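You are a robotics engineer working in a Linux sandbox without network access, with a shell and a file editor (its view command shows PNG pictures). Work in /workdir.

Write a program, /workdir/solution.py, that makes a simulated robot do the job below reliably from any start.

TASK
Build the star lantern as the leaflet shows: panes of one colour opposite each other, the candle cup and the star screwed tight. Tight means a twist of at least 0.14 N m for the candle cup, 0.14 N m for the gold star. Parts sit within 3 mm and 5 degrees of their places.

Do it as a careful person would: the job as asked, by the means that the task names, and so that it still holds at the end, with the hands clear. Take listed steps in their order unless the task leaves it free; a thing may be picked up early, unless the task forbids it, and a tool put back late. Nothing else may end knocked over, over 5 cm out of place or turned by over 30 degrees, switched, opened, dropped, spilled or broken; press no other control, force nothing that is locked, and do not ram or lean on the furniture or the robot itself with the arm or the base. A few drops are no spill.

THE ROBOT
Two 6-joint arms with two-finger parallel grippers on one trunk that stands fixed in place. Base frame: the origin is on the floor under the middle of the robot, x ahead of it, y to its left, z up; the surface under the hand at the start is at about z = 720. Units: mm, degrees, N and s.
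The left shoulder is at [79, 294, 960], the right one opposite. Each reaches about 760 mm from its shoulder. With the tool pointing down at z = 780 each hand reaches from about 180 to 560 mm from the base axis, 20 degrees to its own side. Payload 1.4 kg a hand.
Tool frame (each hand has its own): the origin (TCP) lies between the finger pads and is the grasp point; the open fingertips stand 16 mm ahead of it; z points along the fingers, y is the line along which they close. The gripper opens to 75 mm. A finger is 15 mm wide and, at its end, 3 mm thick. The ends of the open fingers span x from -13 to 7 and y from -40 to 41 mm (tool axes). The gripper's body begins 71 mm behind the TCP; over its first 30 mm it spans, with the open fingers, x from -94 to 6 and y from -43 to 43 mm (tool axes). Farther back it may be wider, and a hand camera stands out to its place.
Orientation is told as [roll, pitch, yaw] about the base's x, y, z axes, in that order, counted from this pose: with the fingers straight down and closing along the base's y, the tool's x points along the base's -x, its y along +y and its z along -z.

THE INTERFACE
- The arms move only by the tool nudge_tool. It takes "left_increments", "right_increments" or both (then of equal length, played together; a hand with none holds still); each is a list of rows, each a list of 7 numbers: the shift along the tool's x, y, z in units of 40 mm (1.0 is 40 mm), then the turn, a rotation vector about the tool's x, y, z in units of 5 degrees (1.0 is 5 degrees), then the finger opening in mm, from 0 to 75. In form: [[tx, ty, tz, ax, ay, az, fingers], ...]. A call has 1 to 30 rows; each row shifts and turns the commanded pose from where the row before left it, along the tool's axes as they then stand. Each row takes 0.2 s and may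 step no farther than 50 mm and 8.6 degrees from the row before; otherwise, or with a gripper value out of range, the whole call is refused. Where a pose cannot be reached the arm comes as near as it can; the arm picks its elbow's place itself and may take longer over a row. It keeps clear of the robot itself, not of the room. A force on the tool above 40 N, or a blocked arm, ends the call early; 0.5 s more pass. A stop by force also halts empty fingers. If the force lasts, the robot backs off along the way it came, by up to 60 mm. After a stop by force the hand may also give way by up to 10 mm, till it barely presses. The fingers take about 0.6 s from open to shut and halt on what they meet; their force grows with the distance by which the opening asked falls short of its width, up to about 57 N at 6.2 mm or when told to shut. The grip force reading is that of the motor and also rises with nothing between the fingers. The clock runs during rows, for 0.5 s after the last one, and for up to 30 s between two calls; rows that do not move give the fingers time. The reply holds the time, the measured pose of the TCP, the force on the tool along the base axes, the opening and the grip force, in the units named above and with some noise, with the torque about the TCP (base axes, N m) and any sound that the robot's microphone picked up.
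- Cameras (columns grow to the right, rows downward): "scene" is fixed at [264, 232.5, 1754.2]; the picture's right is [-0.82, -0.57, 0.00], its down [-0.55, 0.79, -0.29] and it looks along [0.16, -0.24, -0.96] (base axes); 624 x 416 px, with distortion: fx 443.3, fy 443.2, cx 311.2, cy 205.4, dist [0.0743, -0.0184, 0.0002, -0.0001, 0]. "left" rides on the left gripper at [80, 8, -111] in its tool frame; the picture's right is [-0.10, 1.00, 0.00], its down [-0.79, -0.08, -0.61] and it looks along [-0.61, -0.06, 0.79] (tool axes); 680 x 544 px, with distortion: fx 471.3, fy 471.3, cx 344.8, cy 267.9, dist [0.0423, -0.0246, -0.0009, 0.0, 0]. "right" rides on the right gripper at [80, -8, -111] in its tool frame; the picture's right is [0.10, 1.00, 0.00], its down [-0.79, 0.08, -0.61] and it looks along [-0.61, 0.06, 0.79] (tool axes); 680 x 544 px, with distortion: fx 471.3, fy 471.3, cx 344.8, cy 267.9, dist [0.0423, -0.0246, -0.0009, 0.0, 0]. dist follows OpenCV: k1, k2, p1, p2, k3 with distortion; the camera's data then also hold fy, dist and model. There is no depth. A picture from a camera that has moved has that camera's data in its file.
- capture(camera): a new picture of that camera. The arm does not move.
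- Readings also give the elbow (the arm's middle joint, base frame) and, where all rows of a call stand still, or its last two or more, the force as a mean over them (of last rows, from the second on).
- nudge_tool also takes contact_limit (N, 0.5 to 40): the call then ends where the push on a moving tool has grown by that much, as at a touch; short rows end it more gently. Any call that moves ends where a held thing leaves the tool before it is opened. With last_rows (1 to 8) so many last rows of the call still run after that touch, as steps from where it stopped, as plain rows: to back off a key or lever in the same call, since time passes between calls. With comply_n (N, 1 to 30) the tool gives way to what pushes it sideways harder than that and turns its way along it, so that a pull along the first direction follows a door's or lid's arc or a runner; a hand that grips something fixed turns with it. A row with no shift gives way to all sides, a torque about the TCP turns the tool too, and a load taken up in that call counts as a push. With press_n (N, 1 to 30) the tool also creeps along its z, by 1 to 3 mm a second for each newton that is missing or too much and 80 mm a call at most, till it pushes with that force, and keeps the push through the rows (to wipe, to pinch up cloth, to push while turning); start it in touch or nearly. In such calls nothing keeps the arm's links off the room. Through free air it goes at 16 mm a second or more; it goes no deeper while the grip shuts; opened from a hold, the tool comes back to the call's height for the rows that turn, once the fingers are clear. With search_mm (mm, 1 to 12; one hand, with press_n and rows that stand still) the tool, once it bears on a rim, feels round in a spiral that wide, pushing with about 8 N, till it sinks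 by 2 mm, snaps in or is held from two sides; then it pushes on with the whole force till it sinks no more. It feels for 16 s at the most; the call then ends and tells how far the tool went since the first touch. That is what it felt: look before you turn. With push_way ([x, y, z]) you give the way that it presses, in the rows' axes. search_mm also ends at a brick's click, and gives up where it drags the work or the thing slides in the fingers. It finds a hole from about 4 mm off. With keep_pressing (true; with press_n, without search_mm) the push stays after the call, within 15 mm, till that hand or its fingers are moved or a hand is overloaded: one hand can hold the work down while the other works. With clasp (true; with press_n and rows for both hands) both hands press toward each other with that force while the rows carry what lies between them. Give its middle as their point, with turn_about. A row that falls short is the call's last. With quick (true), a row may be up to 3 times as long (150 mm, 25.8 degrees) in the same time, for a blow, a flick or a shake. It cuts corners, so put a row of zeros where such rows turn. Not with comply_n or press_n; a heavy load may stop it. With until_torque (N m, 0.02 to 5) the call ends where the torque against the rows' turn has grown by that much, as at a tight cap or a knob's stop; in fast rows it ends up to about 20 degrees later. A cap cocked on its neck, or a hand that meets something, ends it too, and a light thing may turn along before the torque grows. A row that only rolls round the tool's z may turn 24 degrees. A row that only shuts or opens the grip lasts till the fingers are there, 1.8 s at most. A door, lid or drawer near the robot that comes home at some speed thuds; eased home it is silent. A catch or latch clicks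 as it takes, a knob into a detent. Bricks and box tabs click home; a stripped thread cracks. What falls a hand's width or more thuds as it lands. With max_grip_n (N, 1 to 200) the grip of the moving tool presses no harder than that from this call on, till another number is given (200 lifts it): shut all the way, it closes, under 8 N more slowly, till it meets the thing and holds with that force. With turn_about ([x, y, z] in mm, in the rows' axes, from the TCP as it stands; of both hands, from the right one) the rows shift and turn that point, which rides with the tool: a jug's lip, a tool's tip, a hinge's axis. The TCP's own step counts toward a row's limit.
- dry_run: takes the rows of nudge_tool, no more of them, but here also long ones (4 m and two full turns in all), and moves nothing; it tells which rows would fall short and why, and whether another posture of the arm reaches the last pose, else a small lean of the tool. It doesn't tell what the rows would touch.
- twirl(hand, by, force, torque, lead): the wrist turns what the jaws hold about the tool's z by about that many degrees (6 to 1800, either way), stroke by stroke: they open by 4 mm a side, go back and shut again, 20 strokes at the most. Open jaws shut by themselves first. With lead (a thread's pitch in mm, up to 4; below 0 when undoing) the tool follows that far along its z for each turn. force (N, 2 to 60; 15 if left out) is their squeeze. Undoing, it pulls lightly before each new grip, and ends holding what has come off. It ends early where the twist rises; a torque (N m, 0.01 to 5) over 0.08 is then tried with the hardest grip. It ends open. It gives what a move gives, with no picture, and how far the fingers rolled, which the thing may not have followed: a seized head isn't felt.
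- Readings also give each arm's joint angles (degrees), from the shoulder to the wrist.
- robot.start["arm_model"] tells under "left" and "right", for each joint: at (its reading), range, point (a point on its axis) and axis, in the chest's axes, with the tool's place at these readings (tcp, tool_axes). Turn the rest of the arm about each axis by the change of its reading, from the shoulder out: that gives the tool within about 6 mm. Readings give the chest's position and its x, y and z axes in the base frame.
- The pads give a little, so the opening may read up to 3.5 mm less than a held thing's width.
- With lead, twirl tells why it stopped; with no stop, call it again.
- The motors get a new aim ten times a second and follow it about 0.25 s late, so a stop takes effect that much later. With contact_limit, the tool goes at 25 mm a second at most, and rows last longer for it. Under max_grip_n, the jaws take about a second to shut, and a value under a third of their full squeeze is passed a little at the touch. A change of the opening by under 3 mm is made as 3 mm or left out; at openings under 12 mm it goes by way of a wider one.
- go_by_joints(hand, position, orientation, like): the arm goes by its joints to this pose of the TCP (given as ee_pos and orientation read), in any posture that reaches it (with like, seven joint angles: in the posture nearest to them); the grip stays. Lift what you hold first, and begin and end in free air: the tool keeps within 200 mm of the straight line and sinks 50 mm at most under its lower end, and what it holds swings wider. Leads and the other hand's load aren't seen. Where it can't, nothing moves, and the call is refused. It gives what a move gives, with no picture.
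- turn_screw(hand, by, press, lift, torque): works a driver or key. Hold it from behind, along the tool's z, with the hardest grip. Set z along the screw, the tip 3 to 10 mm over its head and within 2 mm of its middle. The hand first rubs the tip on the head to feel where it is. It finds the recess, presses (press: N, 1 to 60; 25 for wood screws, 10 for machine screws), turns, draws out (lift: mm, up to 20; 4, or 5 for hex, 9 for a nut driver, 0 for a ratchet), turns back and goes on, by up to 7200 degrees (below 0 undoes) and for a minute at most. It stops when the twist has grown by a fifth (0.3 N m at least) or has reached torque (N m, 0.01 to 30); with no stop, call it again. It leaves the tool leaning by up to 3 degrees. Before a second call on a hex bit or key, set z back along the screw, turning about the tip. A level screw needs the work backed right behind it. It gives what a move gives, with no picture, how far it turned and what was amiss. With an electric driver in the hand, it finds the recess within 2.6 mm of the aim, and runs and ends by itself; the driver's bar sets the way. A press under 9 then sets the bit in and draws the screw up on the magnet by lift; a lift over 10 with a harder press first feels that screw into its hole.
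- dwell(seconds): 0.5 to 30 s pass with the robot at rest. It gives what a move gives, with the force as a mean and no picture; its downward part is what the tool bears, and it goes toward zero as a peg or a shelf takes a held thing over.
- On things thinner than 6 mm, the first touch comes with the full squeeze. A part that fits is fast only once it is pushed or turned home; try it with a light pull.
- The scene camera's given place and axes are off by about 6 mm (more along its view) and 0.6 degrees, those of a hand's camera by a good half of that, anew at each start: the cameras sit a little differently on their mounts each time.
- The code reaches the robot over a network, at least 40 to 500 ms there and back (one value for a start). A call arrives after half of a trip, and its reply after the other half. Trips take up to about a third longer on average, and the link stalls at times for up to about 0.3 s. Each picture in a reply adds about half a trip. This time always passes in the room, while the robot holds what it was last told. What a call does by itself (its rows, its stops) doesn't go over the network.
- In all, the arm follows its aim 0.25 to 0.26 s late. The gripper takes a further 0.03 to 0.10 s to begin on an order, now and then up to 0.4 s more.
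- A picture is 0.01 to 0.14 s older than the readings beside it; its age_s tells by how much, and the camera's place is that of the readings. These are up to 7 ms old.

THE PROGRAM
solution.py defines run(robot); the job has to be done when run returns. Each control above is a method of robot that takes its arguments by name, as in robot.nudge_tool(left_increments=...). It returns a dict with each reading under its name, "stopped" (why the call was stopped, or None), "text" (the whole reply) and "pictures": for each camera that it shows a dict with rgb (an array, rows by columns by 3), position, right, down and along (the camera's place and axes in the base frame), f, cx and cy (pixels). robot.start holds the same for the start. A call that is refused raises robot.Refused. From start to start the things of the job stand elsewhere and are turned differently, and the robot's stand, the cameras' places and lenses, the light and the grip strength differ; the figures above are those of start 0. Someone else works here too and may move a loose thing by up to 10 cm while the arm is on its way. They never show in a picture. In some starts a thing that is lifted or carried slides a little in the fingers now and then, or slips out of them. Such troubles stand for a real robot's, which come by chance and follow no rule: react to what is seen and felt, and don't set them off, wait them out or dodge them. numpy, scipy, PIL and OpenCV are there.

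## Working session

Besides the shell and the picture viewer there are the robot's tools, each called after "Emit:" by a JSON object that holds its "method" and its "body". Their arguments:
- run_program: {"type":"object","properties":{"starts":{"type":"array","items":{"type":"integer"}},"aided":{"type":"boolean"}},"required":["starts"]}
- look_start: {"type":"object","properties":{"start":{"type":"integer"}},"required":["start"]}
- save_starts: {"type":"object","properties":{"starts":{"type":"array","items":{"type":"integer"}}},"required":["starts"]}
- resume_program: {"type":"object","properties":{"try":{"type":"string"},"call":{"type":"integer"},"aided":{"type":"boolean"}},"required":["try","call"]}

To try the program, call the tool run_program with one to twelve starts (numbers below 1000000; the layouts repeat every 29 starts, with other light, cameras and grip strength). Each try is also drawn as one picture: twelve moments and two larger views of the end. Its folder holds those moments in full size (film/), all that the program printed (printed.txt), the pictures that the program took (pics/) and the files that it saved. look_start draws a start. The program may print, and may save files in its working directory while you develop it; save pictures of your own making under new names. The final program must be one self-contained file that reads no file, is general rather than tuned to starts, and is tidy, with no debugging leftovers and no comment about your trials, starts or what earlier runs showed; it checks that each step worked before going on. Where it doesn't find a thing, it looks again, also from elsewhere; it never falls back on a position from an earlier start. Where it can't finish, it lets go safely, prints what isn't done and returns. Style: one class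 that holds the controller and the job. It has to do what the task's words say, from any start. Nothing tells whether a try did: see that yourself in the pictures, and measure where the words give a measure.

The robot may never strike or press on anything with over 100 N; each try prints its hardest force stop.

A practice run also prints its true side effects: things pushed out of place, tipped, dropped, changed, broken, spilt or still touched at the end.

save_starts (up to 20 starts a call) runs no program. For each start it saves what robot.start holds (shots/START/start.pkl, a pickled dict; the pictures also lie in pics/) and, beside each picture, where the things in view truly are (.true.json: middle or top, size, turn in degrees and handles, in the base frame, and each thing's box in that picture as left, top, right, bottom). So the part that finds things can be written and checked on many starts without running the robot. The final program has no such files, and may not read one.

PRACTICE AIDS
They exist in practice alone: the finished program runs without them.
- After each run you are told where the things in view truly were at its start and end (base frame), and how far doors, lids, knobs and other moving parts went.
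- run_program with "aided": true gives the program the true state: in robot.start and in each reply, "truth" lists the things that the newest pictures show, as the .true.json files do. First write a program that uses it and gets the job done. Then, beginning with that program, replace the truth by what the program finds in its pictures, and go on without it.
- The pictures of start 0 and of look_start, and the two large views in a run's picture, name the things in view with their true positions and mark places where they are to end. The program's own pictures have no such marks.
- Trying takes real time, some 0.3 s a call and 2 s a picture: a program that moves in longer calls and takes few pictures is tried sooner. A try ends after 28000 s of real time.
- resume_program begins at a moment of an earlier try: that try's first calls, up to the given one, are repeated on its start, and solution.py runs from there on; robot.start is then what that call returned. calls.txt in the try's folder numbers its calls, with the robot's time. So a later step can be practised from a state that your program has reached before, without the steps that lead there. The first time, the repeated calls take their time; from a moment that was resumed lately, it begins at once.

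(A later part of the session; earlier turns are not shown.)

```bash
cd /workdir; cat src/b_kin.py src/b_arm.py src/b_plan.py
```

```text
    # ---------------------------------------------------------------- kinematics
    # Joint angles are counted alike for both arms: azimuth, three pitches, wrist yaw and wrist roll.

    @staticmethod
    def links(arm, joints):
        """The frames at shoulder, elbow, wrist pitch, wrist centre and tool, for any number of postures."""
        angles = np.radians(joints)
        frames, here = [], pose(arm.foot)
        for angle, (a, b), offset in zip(np.moveaxis(angles, -1, 0), HINGES, LINKS):
            step = np.tile(np.eye(4), np.shape(angle) + (1, 1))
            step[..., a, a] = step[..., b, b] = np.cos(angle)
            step[..., b, a], step[..., a, b], step[..., :3, 3] = np.sin(angle), -np.sin(angle), offset
            here = here @ step
            frames.append(here)
        return np.array(frames[1:5] + [here @ FLANGE])

    def forward(self, arm, joints):
        return self.links(arm, joints)[-1]

    @staticmethod
    def backward(arm, tools):
        """The joint angles of tool poses; NaN where they are out of reach."""
        wrist = tools @ inverse(FLANGE)
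        x, y, z = np.moveaxis(wrist[..., :3, 3] - arm.foot, -1, 0)
        azimuth = np.arctan2(y, x)
        cos, sin = np.cos(azimuth)[..., None], np.sin(azimuth)[..., None]
        out, side = cos * wrist[..., 0, :3] + sin * wrist[..., 1, :3], cos * wrist[..., 1, :3] - sin * wrist[..., 0, :3]
        pitch = np.arctan2(out[..., 2], wrist[..., 2, 2])
        out, up = np.hypot(x, y) - LINKS[1][0] - LINKS[4][2] * np.sin(pitch), z - LINKS[4][2] * np.cos(pitch)
        upper, fore = LINKS[2][2], np.linalg.norm(LINKS[3])
        bend = (out ** 2 + up ** 2 - upper ** 2 - fore ** 2) / (2 * upper * fore)
        bend = np.arccos(np.where(np.abs(bend) < 1, bend, np.nan))
        shoulder = np.arctan2(out, up) - np.arctan2(fore * np.sin(bend), upper + fore * np.cos(bend))
        elbow = bend - np.arctan2(LINKS[3][0], LINKS[3][2])
        wrist_pitch = (pitch - shoulder - elbow + 1.5 * np.pi) % (2 * np.pi) - 1.5 * np.pi
        return np.degrees(np.stack([azimuth, shoulder, elbow, wrist_pitch, -np.arcsin(np.clip(side[..., 2], -1, 1)),
                                    np.arctan2(side[..., 0], side[..., 1])], -1))

    def jacobian(self, arm, joints, point):
        """How a point that rides on the tool shifts and turns per degree of each joint."""
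        shoulder, elbow, pitch, centre, tool = self.links(arm, joints)
        axes = np.array([Z, shoulder[:3, 1], elbow[:3, 1], pitch[:3, 1], centre[:3, 0], centre[:3, 2]])
        origins = np.array([arm.foot, shoulder[:3, 3], elbow[:3, 3], pitch[:3, 3], centre[:3, 3], centre[:3, 3]])
        return np.c_[np.radians(np.cross(axes, point - origins)), axes].T

    # ---------------------------------------------------------------- where the arms truly are

    def loads(self, arm, joints):
        """The hand's weight on each joint, scaled to about one."""
        frames = self.links(arm, joints)
        middle = frames[4] @ (-35, 0, -110, 1)
        levers = [np.cross(frames[n, ..., :3, axis], (middle - frames[n, ..., 3])[..., :3])[..., 2] / -scale
                  for n, axis, scale in ((0, 1, 450), (1, 1, 300), (2, 1, 120), (3, 0, 70), (3, 2, 12))]
        return np.stack([0 * levers[0]] + levers, -1)

    def skew(self, arm, joints):
        """By how much the joints truly stand off their readings, as far as the pictures have shown."""
        load = self.loads(arm, joints)
        _, offset, sag, play, free = arm.errors.reshape(5, 6)
        return offset + sag * load + play * np.tanh(5 * load) + free

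    @staticmethod
    def stand(arm):
        return moved(pose(arm.foot), arm.errors[:6]) @ pose(-arm.foot)

    def true_links(self, arm, joints=None):
        joints = arm.joints if joints is None else joints
        return self.stand(arm) @ self.links(arm, joints + self.skew(arm, joints))

    def tool(self, arm, joints=None):
        return self.true_links(arm, joints)[-1]

    def reach(self, arm, tools):
        """The joint readings at which the true tool has these poses; NaN where it cannot."""
        true = self.backward(arm, inverse(self.stand(arm)) @ tools)
        joints, near = true.copy(), ((true > LOWEST - 8) & (true < HIGHEST + 8)).all(-1)
        joints[near] -= self.skew(arm, true[near] - self.skew(arm, true[near]))
        return np.where(((joints > LOWEST) & (joints < HIGHEST)).all(-1, keepdims=True), joints, np.nan)

    def error_map(self, arm, point):
        """How each of the arm's errors shifts and turns a point that rides on the tool."""
        jacobian, load = self.jacobian(arm, arm.joints, point), self.loads(arm, arm.joints)
        stand = np.eye(6)
        stand[:3, 3:] = np.radians(np.cross(np.eye(3), point - arm.foot)).T
        return np.c_[stand, jacobian, jacobian * load, jacobian * np.tanh(5 * load), jacobian]

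    def learn(self, arm, view):
        """Takes a hand camera's fitted pose into the estimate of its arm's errors."""
        gain = arm.doubt @ self.error_map(arm, view.guess[:3, 3]).T @ np.linalg.inv(view.spread)
        arm.errors = arm.errors + gain @ difference(view.pose, view.guess)
        kept = np.linalg.inv(np.linalg.inv(view.spread) + np.linalg.inv(9 * view.doubt))
        arm.doubt = arm.doubt - gain @ (view.spread - kept) @ gain.T
        self.carry_along(arm)

    def carry_along(self, arm):
        if arm.held:
            arm.held.pose = self.tool(arm) @ arm.grasp

    def read(self, reply):
        """Takes over the readings of a reply. The tool's pose refines the coarser joint readings.

        A link trails its motor by its backlash, but a brisk step throws it ahead.
        """
        self.reply = reply
        for arm in self.arms:
            read = np.array(reply[arm.name + '_joint angles'])[[0, 1, 3, 4, 5, 6]]
            joints = (read - (0, 0, 90, 90, 90, 0)) * (-arm.side, 1, 1, 1, arm.side, arm.side)
            axes = Rotation.from_euler('xyz', reply[arm.name + '_orientation'], degrees=True).as_matrix() @ DOWN
            tool, scale = pose(reply[arm.name + '_ee_pos'], axes), np.array([3, 3, 3, 1, 1, 1.0])
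            jacobian = self.jacobian(arm, joints, tool[:3, 3]) / scale[:, None]
            miss = difference(tool, self.forward(arm, joints)) / scale
            joints = joints + np.linalg.solve(jacobian.T @ jacobian + np.eye(6), jacobian.T @ miss)
            step, arm.motors = joints - arm.motors, joints
            joints = np.where(np.abs(step) > THROW, joints + np.sign(step) * BACKLASH,
                              np.clip(arm.joints, joints - BACKLASH, joints + BACKLASH))
            fade = np.r_[np.ones(24), np.exp(-np.abs(joints - arm.joints) / 8)]
            arm.errors = arm.errors * fade
            arm.doubt = arm.doubt * np.outer(fade, fade) + np.diag((1 - fade ** 2) * ARM_DOUBT ** 2)
            arm.joints, arm.width = joints, reply[arm.name + '_gripper_width']
            self.carry_along(arm)

    # ---------------------------------------------------------------- moving against joint friction

    def band(self, arm, joints):
        """How far each joint's aim has to lie off the middle of its friction band to keep it moving."""
        return arm.wear * (FRICTION + LOAD_FRICTION * np.abs(self.loads(arm, joints)))

    def resting(self, arm, joints):
        """The aim that keeps joints in the middle of their friction band, under the weight of the hand and its part."""
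        aim = joints - SAG * self.loads(arm, joints) - arm.bias
        if arm.held:
            middle = placed(self.forward(arm, joints) @ arm.grasp, arm.held.shape.middle * Z)
            aim = aim + self.lean(arm, joints, HANDLING[arm.held.kind].weight * Z, middle)
        return aim

    def anchor(self, arm):
        """Gives the arm an absolute aim where it stands, as the sum of many steps does not stay true."""
        for rise in (0, 2):
            arm.aimed = np.clip(self.resting(arm, arm.joints) - (0, rise, 0, 0, 0, 0), LOWEST, HIGHEST)
            tool = self.forward(arm, arm.aimed)
            angles = Rotation.from_matrix(tool[:3, :3] @ DOWN).as_euler('xyz', degrees=True)
            try:
                self.read(self.robot.go_by_joints(hand=arm.name, position=tool[:3, 3].tolist(), orientation=angles.tolist()))
                arm.adrift = False
                return
            except self.robot.Refused:
                continue
        arm.aimed, arm.adrift = arm.joints, True

    def play(self, arm, aims, **options):
        """Sends joint aims, one a row. Tells whether they all ran."""
        rows = []
        for aim in aims:
            for count in range(1, 9):
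                tools = self.forward(arm, np.linspace(arm.aimed, aim, count + 1))
                steps = np.array([difference(step, np.eye(4)) for step in inverse(tools[:-1]) @ tools[1:]])
                if (np.linalg.norm(steps.reshape(-1, 2, 3), axis=2) < (49, 8.4)).all():
                    break
            rows += [[*(step[:3] / 40).tolist(), *(step[3:] / 5).tolist(), float(arm.opening)] for step in steps]
            arm.aimed = aim
        for chunk in np.array_split(rows, -(-len(rows) // 30)):
            self.read(self.robot.nudge_tool(**{arm.name + '_increments': chunk.tolist()}, max_grip_n=arm.squeeze, **options))
            if self.reply['stopped']:
                arm.stop = self.reply['stopped']
                self.anchor(arm)
                return False
        return True

    def lean(self, arm, joints, force, point):
        """How far the aims must lie beyond the joints for a point on the tool to bear on something with a force."""
        return np.degrees(self.jacobian(arm, joints, point)[:3].T @ force) / STIFFNESS

    def follow(self, arm, path, speed=1.0, learn=True, push=None, **options):
        """Runs along a joint path, with each joint's aim ahead of it by its friction, or keeping up a push."""
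        path = np.array(path)
        tools, turns = self.forward(arm, path), np.diff(path, axis=0)
        lengths = np.maximum(np.linalg.norm(np.diff(tools[:, :3, 3], axis=0), axis=1) / 28, np.abs(turns).max(1) / 5)
        marks = np.r_[0, np.cumsum(lengths + 1e-6)]
        share = np.linspace(0, 1, int(1.4 * marks[-1] / speed) + 3)
        share = marks[-1] * share ** 2 * (3 - 2 * share)
        postures = np.array([np.interp(share, marks, column) for column in path.T]).T
        ways, steps = np.zeros(6), np.diff(postures, axis=0)
        aims = []
        for posture, step in zip(postures[1:], steps):
            ways = np.where(np.abs(step) > 0.15 / len(steps), np.sign(step), ways)
            lean = self.lean(arm, posture, *push) if push else 0
            aims.append(self.resting(arm, posture) + ways * self.band(arm, posture) + lean)
        done = self.play(arm, aims + [aims[-1], aims[-1] if push else self.resting(arm, path[-1])], **options)
        if done and learn:
            short = (path[-1] - arm.joints) * ways * (np.abs(steps[-3:].sum(0)) > 0.4) / self.band(arm, path[-1])
            arm.wear = np.clip(arm.wear + np.clip(0.15 * short, -0.05, 0.05), 0.6, 1.6)
        return done

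    def trim(self, arm, goal, point, weights, tries=10):
        """Taps single joints with short pulses until the weighted miss of a point on the tool is below one."""
        choices = np.array(list(itertools.product((0, 1), repeat=6)), float)[1:]
        jacobian = weights @ self.jacobian(arm, goal, point)
        effect, band = (jacobian ** 2).sum(0), self.band(arm, goal)
        for attempt in range(tries):
            miss = jacobian @ (goal - arm.joints)
            if miss @ miss < 1 + 0.2 * max(attempt - 3, 0):
                return True
            used = jacobian * choices[:, None]
            normal = used.transpose(0, 2, 1) @ used + np.diag(0.1 * effect + 1e-3)
            steps = np.linalg.solve(normal, (miss @ used)[..., None])[..., 0]
            scatter = choices * band * 0.1 + 0.3 * np.abs(steps)
            step = steps[(((miss - steps @ jacobian.T) ** 2).sum(1) + scatter ** 2 @ effect).argmin()]
            ways, before = np.sign(step), arm.joints
            side = (ways > 0).astype(int), np.arange(6)
            pulse = self.resting(arm, before) + ways * arm.kick[side] * band + 1.2 * step
            if not self.play(arm, [pulse, pulse, self.resting(arm, before + step)]):
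                return False
            gone = (arm.joints - before) * ways
            change = 0.5 * (np.abs(step) - gone) / band + 0.07 * (gone < 0.04)
            arm.kick[side] += np.abs(ways) * np.clip(change, -0.25, 0.25)
            arm.kick = np.clip(arm.kick, 0.5, 2.2)
            strayed = (gone <= 0) & (np.abs(arm.joints - before) > 0.25)
            arm.bias = np.clip(arm.bias + strayed * np.sign(arm.joints - before) * 0.5 * band, -2 * band, 2 * band)
        return np.linalg.norm(jacobian @ (goal - arm.joints)) < 1

    def relax(self, arm):
        """Lets the arm rest where it stands, without pushing."""
        self.play(arm, [self.resting(arm, arm.joints)] * 2)

    def fingers(self, arm, opening, squeeze=None):
        """Sets the opening, or shuts the fingers with a given force."""
        arm.opening, arm.squeeze = min(opening, 75), squeeze or arm.squeeze
        self.play(arm, [arm.aimed] * (3 if opening == 0 else 1))

    # ---------------------------------------------------------------- keeping clear

    def arm_bodies(self, arm, blur, joints=None, opening=None):
        frames = self.true_links(arm, joints)
        half = (arm.width if opening is None else opening) / 2
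        return ([Record(shape=form, pose=frames[n], blur=blur) for n, form in LINK_SHAPES.items()]
                + [Record(shape=form, pose=frames[4] @ pose(sign * half * Y), blur=blur / 2)
                   for sign, form in FINGERS.items()])

    def other(self, arm):
        return self.arms[arm is self.arms[0]]

    def obstacles(self, arm, ignore=(), partner=True):
        """The solids that an arm has to avoid."""
        surroundings = [Record(shape=SURROUNDINGS, pose=self.board.pose)]
        return self.known([arm.held, *ignore]) + surroundings + (self.arm_bodies(self.other(arm), 12) if partner else [])

    @staticmethod
    def room(points, radii, bodies):
        """For each row of balls, the least distance to each of the bodies' solids, up to 30."""
        planes, boxes = solids_of(bodies)
        grown = np.concatenate([np.full(len(body.shape.boxes), getattr(body, 'blur', 0)) for body in bodies])[:, None]
        low, high = (boxes.min(1) - grown).astype(np.float32), (boxes.max(1) + grown).astype(np.float32)
        near = np.flatnonzero((low < points.max((0, 1)) + 70).all(1) & (high > points.min((0, 1)) - 70).all(1))
        rough = points.astype(np.float32)[..., None]
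        apart = sum(np.maximum(np.maximum(low[near, n] - rough[:, :, n], rough[:, :, n] - high[near, n]), 0) ** 2
                    for n in range(3))
        row, ball, solid = np.nonzero(apart < ((radii + 30) ** 2)[:, None])
        boxed, solid = np.sqrt(apart[row, ball, solid]), near[solid]
        beyond = (np.einsum('nkd,nd->nk', planes[solid, :, :3], points[row, ball]) - planes[solid, :, 3]).max(1, initial=-99)
        least = np.full((len(points), len(planes)), 30.0)
        np.minimum.at(least, (row, solid), np.where(boxed > 0, np.maximum(beyond, boxed), beyond) - radii[ball])
        return least

    def gaps(self, arm, postures, bodies, opening=None, load=None):
        """How far the arm, with its load (points in the tool's frame), stays from each solid and from the trunk."""
        finger = FINGER_BALLS + (0, (arm.width if opening is None else opening) / 2, 0, 0)
        groups = [*LINK_BALLS.items(), (4, finger), (4, finger * (1, -1, 1, 1))]
        if load is not None:
            groups.append((4, np.c_[load, np.zeros(len(load))]))
        radii, least = np.concatenate([balls[:, 3] for _, balls in groups]), []
        for chunk in np.array_split(postures, len(postures) // 40 + 1):
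            frames = self.true_links(arm, chunk)
            points = np.concatenate([balls[:, :3] @ frames[n, :, :3, :3].transpose(0, 2, 1) + frames[n, :, None, :3, 3]
                                     for n, balls in groups], 1)
            trunk = (np.hypot(points[..., 0], np.maximum(np.abs(points[..., 1]) - 330, 0)) - radii - 150
                     + np.maximum(points[..., 2] - radii - 1020, 0))
            least.append(np.c_[self.room(points, radii, bodies), trunk.min(1)])
        return np.concatenate(least)

    def clearance(self, arm, postures, bodies, opening=None, load=None):
        return self.gaps(arm, postures, bodies, opening, load).min(1)

    @staticmethod
    def load_of(arm):
        return placed(arm.grasp, arm.held.shape.cloud) if arm.held else None

    def route(self, arm, goal, margin=16):
        """A joint path to a posture that keeps clear of everything, or None."""
        bodies, load = self.obstacles(arm), self.load_of(arm)
        ends = np.array([arm.joints, goal])
        at_ends, weights = self.gaps(arm, ends, bodies, load=load), np.array([9, 9, 7, 4, 3, 2])
        if at_ends[1].min() < -2:
            return None
        at_ends = np.minimum(at_ends, at_ends.min(1, keepdims=True).clip(7))

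        def free(postures):
            away = np.linalg.norm((postures[:, None] - ends) * weights, axis=2)
            needed = np.minimum(margin, (at_ends - 1.5 + 0.15 * away[..., None]).min(1))
            needed[:, -1] = at_ends[:, -1].min() - 4
            fine = (self.gaps(arm, postures, bodies, load=load) >= needed).all(1)
            if arm.held:
                fine &= self.over_table(self.tool(arm, postures)[:, :3, 3]) | (away.min(1) < 80)
            return fine

        nodes, known, upward = ends, {}, np.array([0, -1, 0.25, 0.6, 0, 0])
        risen = self.reach(arm, np.concatenate([lifted(self.tool(arm, ends), height) for height in (20, 45, 90, 150, 220)]))
        for scatter in (0, 0.15, 0.5, 1, 1, 1.5, 2):
            if scatter:
                first, second = (self.random.choice(nodes[:20], 30) for _ in range(2))
                extra = first + self.random.random((30, 1)) * (second - first) + self.random.uniform(0, 20, (30, 1)) * upward
                extra = extra + scatter * self.random.normal(0, (8, 6, 10, 12, 12, 12), (30, 6))
            else:
                extra = np.concatenate([ends + rise * upward for rise in (7, 14, 22, 32)] + [risen[self.leeway(risen) > 0]])
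            extra = np.clip(extra, LOWEST, HIGHEST)
            nodes = np.r_[nodes, extra[free(extra)]]
            costs = np.linalg.norm((nodes[:, None] - nodes) * weights, axis=2) + 40
            for _ in range(70):
                for pair, fine in known.items():
                    costs[pair] = costs[pair[::-1]] = costs[pair] * fine
                before, chain = dijkstra(costs, indices=1, return_predecessors=True)[1], [0]
                while before[chain[-1]] >= 0:
                    chain.append(before[chain[-1]])
                if len(chain) == 1:
                    break
                for a, b in zip(chain, chain[1:]):
                    if (a, b) not in known:
                        known[a, b] = free(np.linspace(nodes[a], nodes[b], int(costs[a, b] / 18) + 1)).all()
                    if not known[a, b]:
                        break
                else:
                    return nodes[chain]
        return None

    def over_table(self, points):
        local = placed(inverse(self.board.pose), points)
        return (local[..., 0] > -262) & (np.abs(local[..., 1]) < 470)

    def travel(self, arm, goal, path=None):
        """Takes the arm to a posture through free air. If the other arm is in the way, that one gives way."""
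        other = self.other(arm)
        if np.isnan(goal).any():
            raise Setback(f'a goal of the {arm.name} arm is out of reach')
        if self.clearance(arm, goal[None], self.arm_bodies(other, 12), load=self.load_of(arm))[0] < 15:
            self.travel(other, other.home)
        for _ in range(3):
            self.anchor(arm)
            path = self.route(arm, goal) if path is None else path
            if path is None and not other.held and np.abs(other.joints - other.home).max() > 5:
                self.travel(other, other.home)
                path = self.route(arm, goal)
            for margin in (7, 7, 3):
                path = self.route(arm, goal, margin) if path is None else path
            if path is None:
                raise Setback(f'no free way for the {arm.name} arm')
            done = self.follow(arm, np.concatenate([np.linspace(a, b, 8) for a, b in zip(path, path[1:])]))
            self.check_hold(arm)
            if done and not arm.adrift and np.abs(arm.joints - goal).max() < 3:
                return
            path = None
        raise Setback(f'the {arm.name} arm does not get to its goal')

    @staticmethod
    def leeway(postures):
        """How many degrees the joints have to their limits; negative out of reach."""
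        return np.nan_to_num(np.minimum(postures - LOWEST, HIGHEST - postures).min(-1), nan=-1)

    def straight(self, arm, start, end, count=8):
        """The postures along a straight move of the tool; NaN where it leaves the reach."""
        change = difference(end, start)
        return self.reach(arm, np.array([moved(start, share * change) for share in np.linspace(0, 1, count)]))

    def slide(self, arm, goal, speed=0.4, push=None):
        """Moves the tool straight to a pose, as far as it can reach."""
        path = self.straight(arm, self.tool(arm), goal, 12)
        path = [arm.joints, *path[1:][np.isfinite(path[1:]).all(1)]]
        done = len(path) > 1 and self.follow(arm, path, speed, False, push)
        self.check_hold(arm)
        return done
```

```bash
cd /workdir; cat src/c_vision.py src/d_survey.py
```

```text
    # ---------------------------------------------------------------- fitting models to pictures

    @staticmethod
    def view_of(picture, name):
        left, _, right = np.linalg.svd(np.array([picture['right'], picture['down'], picture['along']]).T)
        image = np.asarray(picture['rgb'], np.float32)
        return Record(name=name, image=image, size=np.array(image.shape[1::-1]), maps=None, screens=[],
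                      focal=np.array([picture['f'], picture.get('fy', picture['f'])]),
                      centre=np.array([picture['cx'], picture['cy']]),
                      dist=np.array(picture.get('dist', [0.0] * 5), float),
                      pose=pose(picture['position'], left @ right))

    @staticmethod
    def project(view, points):
        local = (points - view.pose[:3, 3]) @ view.pose[:3, :3]
        depth = np.maximum(local[..., 2], 1.0)
        x, y = local[..., 0] / depth, local[..., 1] / depth
        k1, k2, p1, p2 = view.dist[:4]
        r2 = np.minimum(x * x + y * y, 2.0)
        gain = 1 + r2 * (k1 + r2 * k2)
        return np.stack([x * gain + 2 * p1 * x * y + p2 * (r2 + 2 * x * x),
                         y * gain + 2 * p2 * x * y + p1 * (r2 + 2 * y * y)], -1) * view.focal + view.centre

    @staticmethod
    def at_height(view, pixels, height):
        """Where the rays through some pixels meet a level plane."""
        lens = np.c_[np.r_[np.diag(view.focal), [[0, 0]]], np.r_[view.centre, 1]]
        flat = cv2.undistortPoints(np.array(pixels, float).reshape(-1, 1, 2), lens, view.dist).reshape(-1, 2)
        rays = np.c_[flat, np.ones(len(flat))] @ view.pose[:3, :3].T
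        return view.pose[:3, 3] + rays * (height - view.pose[2, 3]) / np.minimum(rays[:, 2:], -1e-3)

    def visible(self, view, points, bodies):
        """Which points lie in the picture with no body in front of them."""
        eye, along = view.pose[:3, 3], view.pose[:3, 2]
        pixels = self.project(view, points)
        shown = ((points - eye) @ along > 20) & (pixels > 4).all(1) & (pixels < view.size - 5).all(1)
        planes, boxes = solids_of([*view.screens, *bodies])
        corners, depths = self.project(view, boxes), (boxes - eye) @ along
        margin = np.where(depths.min(1) < 10, 1e6, 8 * view.focal[0] / depths.min(1).clip(10))[:, None]
        low, high = corners.min(1) - margin, corners.max(1) + margin
        u, v = pixels[:, :1], pixels[:, 1:]
        point, solid = np.nonzero((u > low[:, 0]) & (u < high[:, 0]) & (v > low[:, 1]) & (v < high[:, 1])
                                  & shown[:, None] & (depths.max(1) > 0))
        room = (planes[..., 3] - 0.4 - planes[..., :3] @ eye)[solid]
        rate = np.einsum('nkd,nd->nk', planes[solid, :, :3], points[point] - eye) + 1e-9
        reach = room / rate
        hidden = np.where(rate < 0, reach, 0).max(1, initial=0) < np.where(rate > 0, reach, 1).min(1, initial=1)
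        shown[point[hidden]] = False
        return shown

    @staticmethod
    def edge_marks(view, body, spacing):
        """Points along a body's edges, with the edges' directions, in the body's frame."""
        eye = placed(inverse(body.pose), view.pose[:3, 3])
        edges = [body.shape.edges]
        for radius, foot, top in body.shape.rods:
            sides = np.arctan2(eye[1], eye[0]) + np.array([-1, 1]) * np.arccos(radius / max(np.hypot(*eye[:2]), radius))
            edges.append([[(radius * np.cos(a), radius * np.sin(a), z) for z in (foot, top)] for a in sides])
        edges = np.concatenate(edges)
        along, sight = edges[:, 1] - edges[:, 0], edges.mean(1) - eye
        across = along - unit(sight) * (along * unit(sight)).sum(1, keepdims=True)
        length = np.linalg.norm(across, axis=1) / np.linalg.norm(sight, axis=1) * view.focal[0]
        counts = np.clip(np.round(length / spacing), 1, 60).astype(int)
        index = np.repeat(np.arange(len(edges)), counts)
        share = (np.arange(len(index)) - np.repeat(np.cumsum(counts) - counts, counts) + 0.7) / (counts[index] + 0.4)
        return edges[index, 0] + share[:, None] * along[index], unit(along)[index]

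    def outlines(self, view, bodies, others, spacing=5.0):
        """For each body, those of its edge marks that the view can see."""
        marks = [self.edge_marks(view, body, spacing) for body in bodies]
        points = np.concatenate([placed(body.pose, mark[0]) for body, mark in zip(bodies, marks)])
        shown = np.split(self.visible(view, points, [*bodies, *others]), np.cumsum([len(mark[0]) for mark in marks]))
        return [(mark[0][seen], mark[1][seen]) for mark, seen in zip(marks, shown)]

    def traced(self, view, body, marks):
        """World points, pixels and picture normals of a body's outline at its present pose."""
        points = placed(body.pose, marks[0])
        pixels = self.project(view, points)
        tangents = unit(self.project(view, placed(body.pose, marks[0] + marks[1])) - pixels)
        return points, pixels, tangents[:, ::-1] * [-1, 1]

    @staticmethod
    def nearest_edges(view, pixels, normals, width):
        """How far along each normal the likeliest picture edge lies, and how distinct it is."""
        steps = np.arange(-int(5 * width) - 5, int(5 * width) + 6) / 2
        tangents = normals[:, ::-1] * [-1, 1]
        profile = 0
        for side in (-1.5, 0, 1.5):
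            grid = (pixels + side * tangents)[:, None] + steps[:, None] * normals[:, None]
            profile = profile + cv2.remap(view.image, grid.astype(np.float32), None, cv2.INTER_LINEAR,
                                          borderMode=cv2.BORDER_REPLICATE) / 3
        slope = np.linalg.norm(profile[:, 4:] - profile[:, :-4], axis=2)
        before, here, after = slope[:, :-2], slope[:, 1:-1], slope[:, 2:]
        contrast = here / (np.linalg.norm(profile[:, 3:-3], axis=2) + 60) * ((here > before) & (here >= after))
        best = (np.minimum(contrast, 0.2) * np.exp(-0.5 * (steps[3:-3] / width) ** 2)).argmax(1)
        pick = np.arange(len(best)), best
        fraction = (before - after)[pick] / np.minimum((before - 2 * here + after)[pick], -1e-6)
        return steps[3:-3][best] + 0.25 * np.clip(fraction, -1, 1), np.clip((contrast[pick] - 0.015) / 0.06, 0, 1)

    def solve(self, matches, free, width, rounds=2):
        """Moves the free cameras and bodies so that matched points land on their picture edges."""
        slots = {id(item): slice(6 * n, 6 * n + 6) for n, item in enumerate(free)}
        for _ in range(rounds):
            normal, pull = np.zeros((6 * len(free),) * 2), np.zeros(6 * len(free))
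            for item in free:
                slot, firmness = slots[id(item)], np.linalg.inv(item.spread)
                normal[slot, slot], pull[slot] = firmness, firmness @ difference(item.guess, item.pose)
            for view, body, own, goals, normals, weights in matches:
                points = placed(body.pose, own)
                misses = ((goals - self.project(view, points)) * normals).sum(1)
                local = (points - view.pose[:3, 3]) @ view.pose[:3, :3]
                slope = np.c_[normals, -(normals * local[:, :2]).sum(1) / local[:, 2]] * view.focal[0] / local[:, 2:]
                slope = slope @ view.pose[:3, :3].T
                jacobian = np.zeros((len(own), len(pull)))
                for item, sign in ((view, -1), (body, 1), (getattr(body, 'carrier', None), 1)):
                    if id(item) in slots:
                        lever = np.radians(np.cross(points - item.pose[:3, 3], slope))
                        jacobian[:, slots[id(item)]] = sign * np.c_[slope, lever]
                weights = weights / (1 + (2 * misses / width) ** 2) / max(width, 1)
                normal += jacobian.T @ (jacobian * weights[:, None])
                pull += jacobian.T @ (misses * weights)
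            doubt = np.linalg.inv(normal)
            for item in free:
                slot, before = slots[id(item)], item.pose
                item.pose, item.doubt = moved(item.pose, (doubt @ pull)[slot]), doubt[slot, slot]
                for rider in getattr(item, 'riders', ()):
                    rider.pose, rider.guess = item.pose @ inverse(before) @ np.array([rider.pose, rider.guess])

    def matched(self, view, body, marks, width):
        """Pairs a body's marks with the picture edges within about some width."""
        _, pixels, normals = self.traced(view, body, marks)
        offsets, weights = self.nearest_edges(view, pixels, normals, width)
        return view, body, marks[0], pixels + offsets[:, None] * normals, normals, weights

    def fit(self, views, bodies, free, others=(), widths=(3, 2, 1.4, 1, 0.8)):
        """Refines poses by their edges. Each view and body is told how many marks it has and what share fits."""
        pairs = [(view, body) for view in views for body in bodies]
        for number, width in enumerate(widths):
            if number in (0, 2):
                marks = [mark for view in views for mark in self.outlines(view, bodies, others)]
            matches = [self.matched(view, body, mark, width) for (view, body), mark in zip(pairs, marks) if len(mark[0])]
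            self.solve(matches, free, width)
        for item in [*views, *bodies]:
            item.marks = item.hits = 0
        for view, body, own, goals, normals, weights in matches:
            misses = ((goals - self.project(view, placed(body.pose, own))) * normals).sum(1)
            for item in (view, body):
                item.marks += len(own)
                item.hits += (weights * np.exp(-(misses / 0.9) ** 2)).sum()
        for item in [*views, *bodies]:
            item.score = item.hits / (item.marks + 5)

    @staticmethod
    def edge_maps(view):
        """For eight directions, how near each pixel is to an edge of that direction."""
        if view.maps is None:
            view.scale = 1 if view.name == 'scene' else 2
            image = cv2.GaussianBlur(view.image, (0, 0), 0.5 * view.scale + 0.1)
            light = np.linalg.norm(image, axis=2) + 60
            across, down = cv2.Sobel(image, -1, 1, 0) / 8, cv2.Sobel(image, -1, 0, 1) / 8
            xx, yy, xy = [(a * b).sum(2) / light ** 2 for a, b in ((across, across), (down, down), (across, down))]
            size = np.sqrt(xx + yy)
            ridge = size > 0.7 * cv2.dilate(size, np.ones((3, 3), np.uint8))
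            strength = np.clip((size - 0.006) / 0.025, 0, 1) * ridge
            angle = np.arctan2(2 * xy, xx - yy) * 4 / np.pi
            maps = []
            for direction in range(8):
                layer = strength * np.clip(2.4 - 2 * np.abs((angle - direction + 4) % 8 - 4), 0, 1)
                layer = cv2.dilate(layer, np.ones((2 * view.scale - 1,) * 2, np.uint8))[::view.scale, ::view.scale]
                layer = cv2.GaussianBlur(layer, (0, 0), 0.7)
                maps.append(layer - 0.5 * cv2.blur(layer, (13, 13)))
            view.maps = np.array(maps, np.float32)
        return view.maps

    def search(self, view, bodies, item, starts, radius, others=(), keep=1, fixed=True):
        """Slides the outline over the picture from each starting pose of a camera or body. Gives the best poses."""
        maps = self.edge_maps(view)
        span = int(np.ceil(radius / view.scale))
        windows = sliding_window_view(np.pad(maps, ((0, 0), (span, span), (span, span))), (2 * span + 1,) * 2, (1, 2))
        penalty = 1 - 0.2 * (np.hypot(*np.mgrid[-span:span + 1, -span:span + 1]) / span) ** 2
        origin, guess, found, marks = item.pose, item.guess, [], None
        for start in starts:
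            item.pose = start
            if marks is None or item is not view:
                marks = self.outlines(view, bodies, others, 3.0 * view.scale)
                stride = 1 + sum(len(mark[0]) for mark in marks) // 400
                marks = [(points[::stride], along[::stride]) for points, along in marks]
            traces = [self.traced(view, body, mark) for body, mark in zip(bodies, marks)]
            pixels, normals = (np.concatenate([trace[n] for trace in traces]) for n in (1, 2))
            if len(pixels) < 8:
                continue
            cells = np.clip(np.round(pixels / view.scale).astype(int), 0, np.array(maps.shape[:0:-1]) - 1)
            directions = np.round(np.arctan2(normals[:, 1], normals[:, 0]) * 8 / np.pi).astype(int) % 8
            total = sum(windows[d, y, x] for d, (x, y) in zip(directions, cells)) * penalty / (len(cells) + 10)
            for _ in range(keep):
                _, best, _, cell = cv2.minMaxLoc(total)
                found.append((best, start, marks, traces, (np.array(cell) - span) * view.scale))
                cv2.circle(total, cell, 2, -1.0, -1)
        poses = []
        for _, start, marks, traces, shift in sorted(found, key=lambda entry: -entry[0])[:keep]:
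            item.pose = start
            item.guess = guess if fixed else start
            self.solve([(view, body, mark[0], trace[1] + shift, np.tile(axis, (len(mark[0]), 1)), np.ones(len(mark[0])))
                        for body, mark, trace in zip(bodies, marks, traces) for axis in np.eye(2)], [item], 8 + radius / 4)
            poses.append(item.pose)
        item.pose = origin
        return poses

    def match(self, view, bodies, item, starts, radius, others=(), keep=3):
        """Searches for a camera's or body's pose in one picture, refines the candidates and keeps the best."""
        best = (0.0, 0, item.pose, item.spread)
        for candidate in self.search(view, bodies, item, starts, radius, others, keep):
            item.pose = candidate
            self.fit([view], bodies, [item], others, (7, 4.5, 3, 2, 1.3, 0.8))
            if item.score > best[0]:
                best = item.score, item.marks, item.pose, item.doubt
        item.score, item.marks, item.pose, item.doubt = best
        return item.score

    # ---------------------------------------------------------------- finding the parts

    def survey(self):
        """Finds the board and the parts, and lets each arm find out where it truly is."""
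        self.things, self.board = [], None
        for arm in self.arms:
            self.anchor(arm)
        board = self.find_board(self.look_over())
        if board is None:
            for arm in self.arms:
                self.follow(arm, [arm.joints, arm.home])
            board = self.find_board(self.look_over())
        if board is None:
            raise Setback('the board is not to be seen')
        self.board, self.base = self.add('board', board.pose), self.add('base', board.pose)
        self.posts = [self.add('post', board.pose @ socket) for socket in RACKS['post'].sockets]
        self.panes = [self.add('pane', board.pose @ socket @ spun(1.9, X)) for socket in RACKS['pane'].sockets]
        self.go_home()
        view = self.look_over()
        self.frame, self.roof, self.candle, self.cup, self.star = loose = [
            self.add(kind) for kind in ('frame', 'roof', 'candle', 'cup', 'star')]
        for part in loose:
            self.find(view, part)
        self.tell_colours(view)
        for arm in self.arms:
            self.calibrate(arm)

    def calibrate(self, arm):
        """Looks at the board from several sides, until the arm's errors are known."""
        views = []
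        for spot in [(0, 0, 0), (-90, 170 * arm.side, 0), (-40, 60 * arm.side, 0), (-60, 0, 0), (0, 0, 0)]:
            if len(views) < 3 and self.watch(arm, placed(self.board.pose, spot), [self.base], (340, 400), views):
                view = self.look(arm, [self.star])
                views += [view] * int(view.sure)
        self.travel(arm, arm.home)

    def tell_colours(self, view):
        """Sorts the panes into the two reddest and the two greenest."""
        redness = self.tint(view, 'red') - self.tint(view, 'green')
        grid = np.mgrid[-40:41:5, -1.5:1.6:3, 10:125:5].reshape(3, -1).T

        def judged(pane):
            points = placed(pane.pose, grid)
            pixels = self.project(view, points[self.visible(view, points, self.known())]).round().astype(int)
            return redness[pixels[:, 1], pixels[:, 0]].sum() / (len(pixels) + 10)

        for pane, colour in zip(sorted(self.panes, key=judged), ('green', 'green', 'red', 'red')):
            pane.colour = colour

    def locate(self, part):
        """Looks for a part: from above with the arms out of the way, then with the hands' cameras."""
        self.go_home()
        for spot in [None, None, (-120, 0), (-120, -150), (-120, 150), (20, -250), (20, 250), (-230, -100), (-230, 100), (60, 0)]:
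            if spot is None:
                view = self.look_over()
            else:
                arm = self.arms[int(spot[1] <= 0)]
                if not self.watch(arm, placed(self.board.pose, (*spot, 0)), [], (300, 360), steep=3):
                    continue
                view = self.look(arm)
            if self.find(view, part) and self.inspect(part):
                return
        raise Setback(f'the {part.kind} is not to be found')

    def inspect(self, part):
        """Finds out from close by just how a part rests. Tells whether it is there."""
        believed, middle = part.pose, placed(part.pose, part.shape.middle * Z)
        for arm in sorted(self.arms, key=lambda arm: np.linalg.norm(arm.foot - middle)):
            part.pose, part.firm, part.spread = believed, False, spread(5, 10)
            if not arm.held and self.watch(arm, middle, [part], (215, 270, 330), steep=5):
                view = self.look(arm, [part])
                if part.kind != 'star' and self.confirm(view, part):
                    return True
                if self.find(view, part, middle) and self.confirm(view, part):
                    return True
        part.pose = None
        return False
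```

```bash
cd /workdir; cat src/c_look.py
```

```text
    # ---------------------------------------------------------------- looking

    def known(self, but=()):
        skipped = [id(body) for body in but]
        return [body for body in self.things if body.pose is not None and id(body) not in skipped]

    def resting_things(self, but=()):
        return self.known([arm.held for arm in self.arms] + list(but))

    def snap(self, name):
        return self.view_of(self.robot.capture(camera=name)['pictures'][name], name)

    def look_over(self):
        """A picture of the scene camera, whose pose is known once the board has been found."""
        view = self.snap('scene')
        view.screens = [body for arm in self.arms for body in self.arm_bodies(arm, 5)]
        view.pose = view.guess = self.scene_pose if self.board else view.pose
        view.spread, view.sure = spread(0.3, 0.02), True
        return view

    def find_mount(self, arm, view):
        """Finds how the camera sits on its hand from the outline of the open fingers."""
        given = inverse(self.forward(arm, arm.joints)) @ view.pose
        lines = [(FINGER_OUTLINE + (0, arm.width / 2, 0)) * (1, sign, 1) for sign in (-1, 1)]
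        fingers = Record(shape=shape([edge for line in lines for edge in zip(line, line[1:])]), pose=np.eye(4))
        own = Record(**{**vars(view), 'pose': given, 'guess': given, 'spread': spread(2.5, 0.2),
                        'screens': [Record(shape=PALM, pose=pose(-99 * Z))]})
        score = self.match(own, [fingers], own, [given @ pose(depth * Z) for depth in range(-6, 7, 2)], 26, keep=4)
        if score > arm.mount_score:
            arm.mount, arm.mount_score = own.pose if score > 0.6 else given, score
        arm.lens = {name: vars(view)[name] for name in ('size', 'focal', 'centre', 'dist')}

    def screen(self, arm, view):
        """Tells a hand camera's view what its own fingers and the other arm hide."""
        tool = view.pose @ inverse(arm.mount)
        view.screens = [Record(shape=PALM, pose=tool, blur=2), *self.arm_bodies(self.other(arm), 4)] + [
            Record(shape=form, pose=tool @ pose(sign * arm.width / 2 * Y), blur=1.5) for sign, form in FINGERS.items()]

    def tool_doubt(self, arm, point):
        errors = self.error_map(arm, point)
        return errors @ arm.doubt @ errors.T + spread(0.4, 0.08)

    def draws(self, item, count):
        """A body's or camera's guessed pose, and others scattered as widely as the guess is doubtful."""
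        changes = self.random.multivariate_normal(np.zeros(6), item.spread, count)
        return [item.guess] + [moved(item.guess, change) for change in changes]

    def place_view(self, view, marks):
        """Fits a hand camera's pose to some bodies. Tells how surprising the result is."""
        wide = np.sqrt(view.spread.diagonal()[3:].max())
        self.match(view, marks, view, self.draws(view, 4 + int(12 * wide)), 16 + 14 * wide, self.known(marks),
                   keep=2 + int(2 * wide))
        change = difference(view.pose, view.guess)
        surprise = change @ np.linalg.solve(view.spread, change)
        view.fair = view.score > (0.45 if view.marks > 150 else 0.55) and view.marks > 20 and surprise < 20 + view.marks / 6
        return surprise

    def look(self, arm, unsure=()):
        """A picture of a hand's camera, placed by the edges of the things at rest in it.

        Things whose place is unsure are only used if the others do not suffice.
        """
        view = self.snap(arm.name)
        if arm.mount_score < 0.8 and arm.width > 60 and not arm.held:
            self.find_mount(arm, view)
        view.pose = view.guess = self.tool(arm) @ arm.mount
        view.spread = self.tool_doubt(arm, view.pose[:3, 3])
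        self.screen(arm, view)
        marks = [body for body in self.resting_things(unsure) if body.firm]
        view.sure = self.place_view(view, marks) < 60 and view.score > 0.52 and view.marks > 120
        if view.sure:
            self.learn(arm, view)
            view.fair, view.guess, view.spread = True, view.pose, 9 * view.doubt + spread(0.3, 0.05)
        elif not view.fair and unsure:
            view.spread = 3 * view.spread
            self.place_view(view, marks + [body for body in unsure if body.pose is not None])
        if not view.fair:
            view.pose = view.guess
        self.screen(arm, view)
        return view

    def stations(self, arm, point, distances):
        """Free postures from which the arm's camera sees a point above its fingers."""
        spots = [placed(arm.mount, distance * unit(Z - 0.2 * Y)) for distance in distances]
        tools = np.array([held_at(point, yaw, tilt) @ pose(-spot) for spot in spots
                          for yaw in range(-120, 121, 15) for tilt in (-25, -10, 5, 20, 32, 44, 56)])
        postures = self.reach(arm, tools)
        postures, other = postures[self.leeway(postures) > 3], self.other(arm)
        bodies = self.obstacles(arm) + [body for posture in other.soon for body in self.arm_bodies(other, 12, posture)]
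        return postures[self.clearance(arm, postures, bodies, 75) > 17] if len(postures) else postures

    def insight(self, arm, posture, subjects):
        """How doubtful, measured by their slack, some bodies would remain after a picture from a posture."""
        view = Record(pose=self.tool(arm, posture) @ arm.mount, spread=spread(2, 0.5), **arm.lens)
        view.guess = view.pose
        self.screen(arm, view)
        bodies = subjects + self.known(subjects)
        matches = [(view, body, mark[0], *self.traced(view, body, mark)[1:], np.full(len(mark[0]), 0.5))
                   for body, mark in zip(bodies, self.outlines(view, bodies, [], 14)) if len(mark[0])]
        for body in subjects:
            body.guess = body.pose
        self.solve(matches, [view, *subjects], 1, rounds=1)
        return sum(np.log(self.vagueness(body) + 0.3) for body in subjects)

    def tolerance(self, body):
        """Turns a body's error in base axes into shares of its slack. A leaning pane may lean a little more or less."""
        if body.kind not in HANDLING:
            return np.eye(6)
        slack, across = np.array(HANDLING[body.kind].slack), unit(np.cross(Z, body.pose[:3, 0]))
        if body.kind != 'pane':
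            return np.diag(1 / slack) @ self.in_axes(body.pose)
        slack[3] += 8 * abs(body.pose[2, 1])
        return np.diag(1 / slack) @ self.in_axes(pose(axes=np.c_[np.cross(across, Z), across, Z]))

    def vagueness(self, body):
        return np.trace(self.tolerance(body) @ body.doubt @ self.tolerance(body).T)

    def watch(self, arm, point, subjects, distances=(170, 215, 270, 330), avoid=(), steep=0):
        """Takes an arm to where its camera will learn most about some bodies. Tells whether there was such a place."""
        postures = self.stations(arm, point, distances)
        if len(postures) < 12:
            postures = np.r_[postures, self.stations(arm, point, (390, 450))]
        for used in avoid:
            eyes = (self.tool(arm, postures) @ arm.mount)[:, :3, 3]
            postures = postures[unit(eyes - point) @ unit(used.pose[:3, 3] - point) < 0.93]
        postures = self.random.permutation(postures)[:70]
        costs = [self.insight(arm, posture, subjects) + np.abs(posture - arm.joints).max() / 400
                 + steep * unit(point - (self.tool(arm, posture) @ arm.mount)[:3, 3])[2] for posture in postures]
        for index in np.argsort(costs)[:4]:
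            path = self.route(arm, postures[index])
            if path is not None:
                self.travel(arm, postures[index], path)
                self.open_wide(arm)
                return True
        return False

    def tint(self, view, colour):
        """How well each pixel has a part's colour, judged against the grey of the board."""
        spots = placed(self.board.pose, np.mgrid[-200:120:20, -400:401:20, 0:1].reshape(3, -1).T)
        pixels = self.project(view, spots[self.visible(view, spots, self.known())]).round().astype(int)
        if len(pixels) > 15:
            self.greys[view.name] = np.median(view.image[pixels[:, 1], pixels[:, 0]], 0)
        grey = self.greys.get(view.name, np.full(3, 170, np.float32))
        red, green, blue = np.moveaxis(np.log(view.image / grey + 0.03), -1, 0)
        warm, yellow, lit = red - green, green - blue, ramp(np.maximum(red, green), -1.8, -1.2)
        return lit * {
            'brass': lambda: ramp(yellow, 0.42, 0.65) * ramp(warm, 0.8, 0.6) * ramp(warm, -0.05, 0.05),
            'wood': lambda: ramp(warm, 0.27, 0.35) * ramp(warm, 0.7, 0.6) * ramp(yellow, 0.15, 0.25) * ramp(yellow, 0.7, 0.55),
            'red': lambda: ramp(warm - yellow, 0.2, 0.4),
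            'green': lambda: ramp(warm, -0.12, -0.25),
            'wax': lambda: ramp(blue, 0.05, 0.2) * ramp(yellow, 0.2, 0.1),
            'post': lambda: ramp(yellow, 0.06, 0.12) * ramp(yellow, 0.3, 0.22) * ramp(warm, 0.22, 0.15) * ramp(red, -0.3, 0),
            'tin': lambda: ramp(warm, 0.02, 0.05) * ramp(warm, 0.3, 0.2) * ramp(yellow, 0.25, 0.15),
        }[colour]()

    def silhouette(self, view, bodies):
        mask = np.zeros(view.image.shape[:2], np.uint8)
        for body in bodies:
            for solid in body.shape.solids:
                corners = placed(body.pose, solid)
                if ((corners - view.pose[:3, 3]) @ view.pose[:3, 2]).max() > 10:
                    cv2.fillConvexPoly(mask, cv2.convexHull(self.project(view, corners).round().astype(np.int32)), 1)
        return mask

    def stands_out(self, view, body, tint, open_ground):
        """How much more of its colour there is within a body's silhouette than around it."""
        inside = self.silhouette(view, [body])
        width = 14 * view.focal[0] / np.linalg.norm(view.pose[:3, 3] - body.pose[:3, 3])
        around = cv2.dilate(inside, np.ones((2 * int(min(width, 30)) + 1,) * 2, np.uint8)) > inside
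        inside, around = (inside > 0) & open_ground, around & open_ground
        return (tint[inside].sum() - 0.7 * tint[around].sum()) / (inside.sum() + 10)

    def levels(self, point):
        """The heights of the surfaces at or just beside a point: table, board, racks, base and a frame that lies about."""
        x, y, _ = placed(inverse(self.board.pose), point)
        levels = [] if -200 < x < 110 and abs(y) < 405 else [self.board.pose[2, 3] - 9]
        for body in self.resting_things():
            if body.kind in ('board', 'base', 'frame') and body.seat is None:
                low, high, local = body.shape.boxes.min(1), body.shape.boxes.max(1), placed(inverse(body.pose), point)
                under = ((low - 10 < local) & (local < high + 10) & (high - low > 25))[:, :2].all(1)
                levels += list(body.pose[2, 3] + high[under, 2])
        return levels

    @staticmethod
    def ways_to_rest(part, point, step, safe=False):
        """The poses in which a part may stand or lie with its middle over a point; if safe, without rolling away."""
        way = HANDLING[part.kind]
        return [pose(point + height * Z) @ spun(yaw) @ spun(tip, X) @ spun(roll) @ pose(-part.shape.middle * Z)
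                for tip, roll, height in way.stances + ([] if safe else way.falls)
                for yaw in range(0, 360 if tip % 180 else 360 // len(way.turns), step)]

    def by_colour(self, view, part, starts, radius, tint):
        """Slides a part's silhouette from each starting pose over a map of its colour. Gives the poses, best first."""
        span, found = int(radius), []
        tint = np.pad(tint.astype(np.float32) - 0.4, span)
        for start in starts:
            inside = self.silhouette(view, [Record(shape=part.shape, pose=start)])
            x, y, width, height = cv2.boundingRect(inside)
            if width:
                _, best, _, cell = cv2.minMaxLoc(cv2.matchTemplate(
                    tint[y:y + height + 2 * span, x:x + width + 2 * span],
                    inside[y:y + height, x:x + width].astype(np.float32), cv2.TM_CCORR))
                middle = placed(start, part.shape.middle * Z)
                shifted = self.at_height(view, self.project(view, middle) + cell - span, middle[2])[0]
                found.append((best, pose(shifted - middle) @ start))
        return [entry[1] for entry in sorted(found, key=lambda entry: -entry[0])]

    def settle_on(self, view, part, starts, radius, tint, open_ground):
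        """Fits a part at rest from several starting poses. Gives its merit by edges and colour, and its pose."""
        others, best, candidates = self.known([part]), (0, None), []
        if part.kind == 'star':
            part.spread = spread(5, 7)
            for part.guess in self.by_colour(view, part, starts, radius, tint * open_ground)[:8]:
                candidates += self.search(view, [part], part, self.draws(part, 10), radius / 8, others, 2)
        else:
            part.spread = spread((30, 30, 0.7), (0.4, 0.4, 30))
            for tipped in {round(start[2, 2], 2) for start in starts}:
                alike = [start for start in starts if round(start[2, 2], 2) == tipped]
                candidates += self.search(view, [part], part, alike, radius, others, 2 + len(alike) // 12, fixed=False)
        for candidate in candidates:
            part.pose = part.guess = candidate
            self.fit([view], [part], [part], others)
            colour = 0.8 if part.kind == 'roof' else self.stands_out(view, part, tint, open_ground)
            merit = part.score * (0.5 + 0.6 * np.clip(colour, -0.3, 0.8))
            best = max(best, (merit, part.pose), key=lambda entry: entry[0])
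        return best

    def find(self, view, part, near=None):
        """Looks for a loose part all over a picture: near patches of its colour, by its edges."""
        part.pose = None
        tint = self.tint(view, part.colour)
        alike = [body for body in self.known([self.board]) if body.colour == part.colour or body.kind == 'roof']
        open_ground = cv2.dilate(self.silhouette(view, alike), np.ones((3, 3), np.uint8)) == 0
        cells = np.mgrid[0:view.size[1]:3, 0:view.size[0]:3][::-1].reshape(2, -1).T
        height = min(part.shape.middle, 20)
        spots = self.at_height(view, cells, self.board.pose[2, 3] + height)
        x, y, _ = placed(inverse(self.board.pose), spots).T
        usable = (x > -268) & (x < 125) & (np.abs(y) < 430)
        if near is not None:
            usable &= np.linalg.norm(spots - near, axis=1) < 45
        cells, spots = cells[usable], spots[usable]
        shown = self.visible(view, spots, [self.board])
        cells, spots = cells[shown], spots[shown]
        if len(spots) < 50:
            return False
        scales = view.focal[0] / np.linalg.norm(spots - view.pose[:3, 3], axis=1)
        sizes, best = np.ptp(part.shape.cloud, axis=0), (0, None)
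        size, blur = sizes.max(), min(sizes[0] * np.median(scales) / 4, 15)
        strength = cv2.GaussianBlur(tint * open_ground, (0, 0), blur)
        strength = (strength - 0.7 * cv2.blur(strength, (int(10 * blur),) * 2))[cells[:, 1], cells[:, 0]]
        for _ in range(5):
            peak = strength.argmax()
            if strength[peak] < 0.03 or best[0] > 0.66:
                break
            for level in self.levels(spots[peak]):
                point = self.at_height(view, cells[peak], level + height)[0] - height * Z
                starts, radius = self.ways_to_rest(part, point, 6 if size > 100 else 15), (0.3 * size + 18) * scales[peak]
                best = max(best, self.settle_on(view, part, starts, radius, tint, open_ground), key=lambda entry: entry[0])
                part.pose = None
            strength = strength * (np.linalg.norm(spots - spots[peak], axis=1) > 0.4 * size + 12)
        part.merit, part.pose = best if best[0] > 0.36 else (0, None)
        return part.pose is not None

    def find_board(self, view):
        """Finds the board in the scene camera's picture, and corrects that camera by it."""
        board = Record(kind='board', shape=SHAPES['board'], spread=spread((200, 200, 1), (0.01, 0.01, 2)))
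        base = shape(np.r_[SHAPES['board'].edges, SHAPES['base'].edges], [pillar(65, 0, 17.7)])
        both = Record(shape=base, pose=pose((600, 0, 729)), guess=pose((600, 0, 729)), spread=board.spread)
        starts = [pose((x, y, 729)) @ spun(yaw) for x in (480, 600, 720) for y in (-180, -60, 60, 180) for yaw in (-3, 0, 3)]
        self.match(view, [both], both, starts, 40)
        view.spread = spread(5, 0.4)
        self.fit([view], [both], [both, view])
        if both.score > 0.4:
            board.pose, self.scene_pose = both.pose, view.pose
            return board
```

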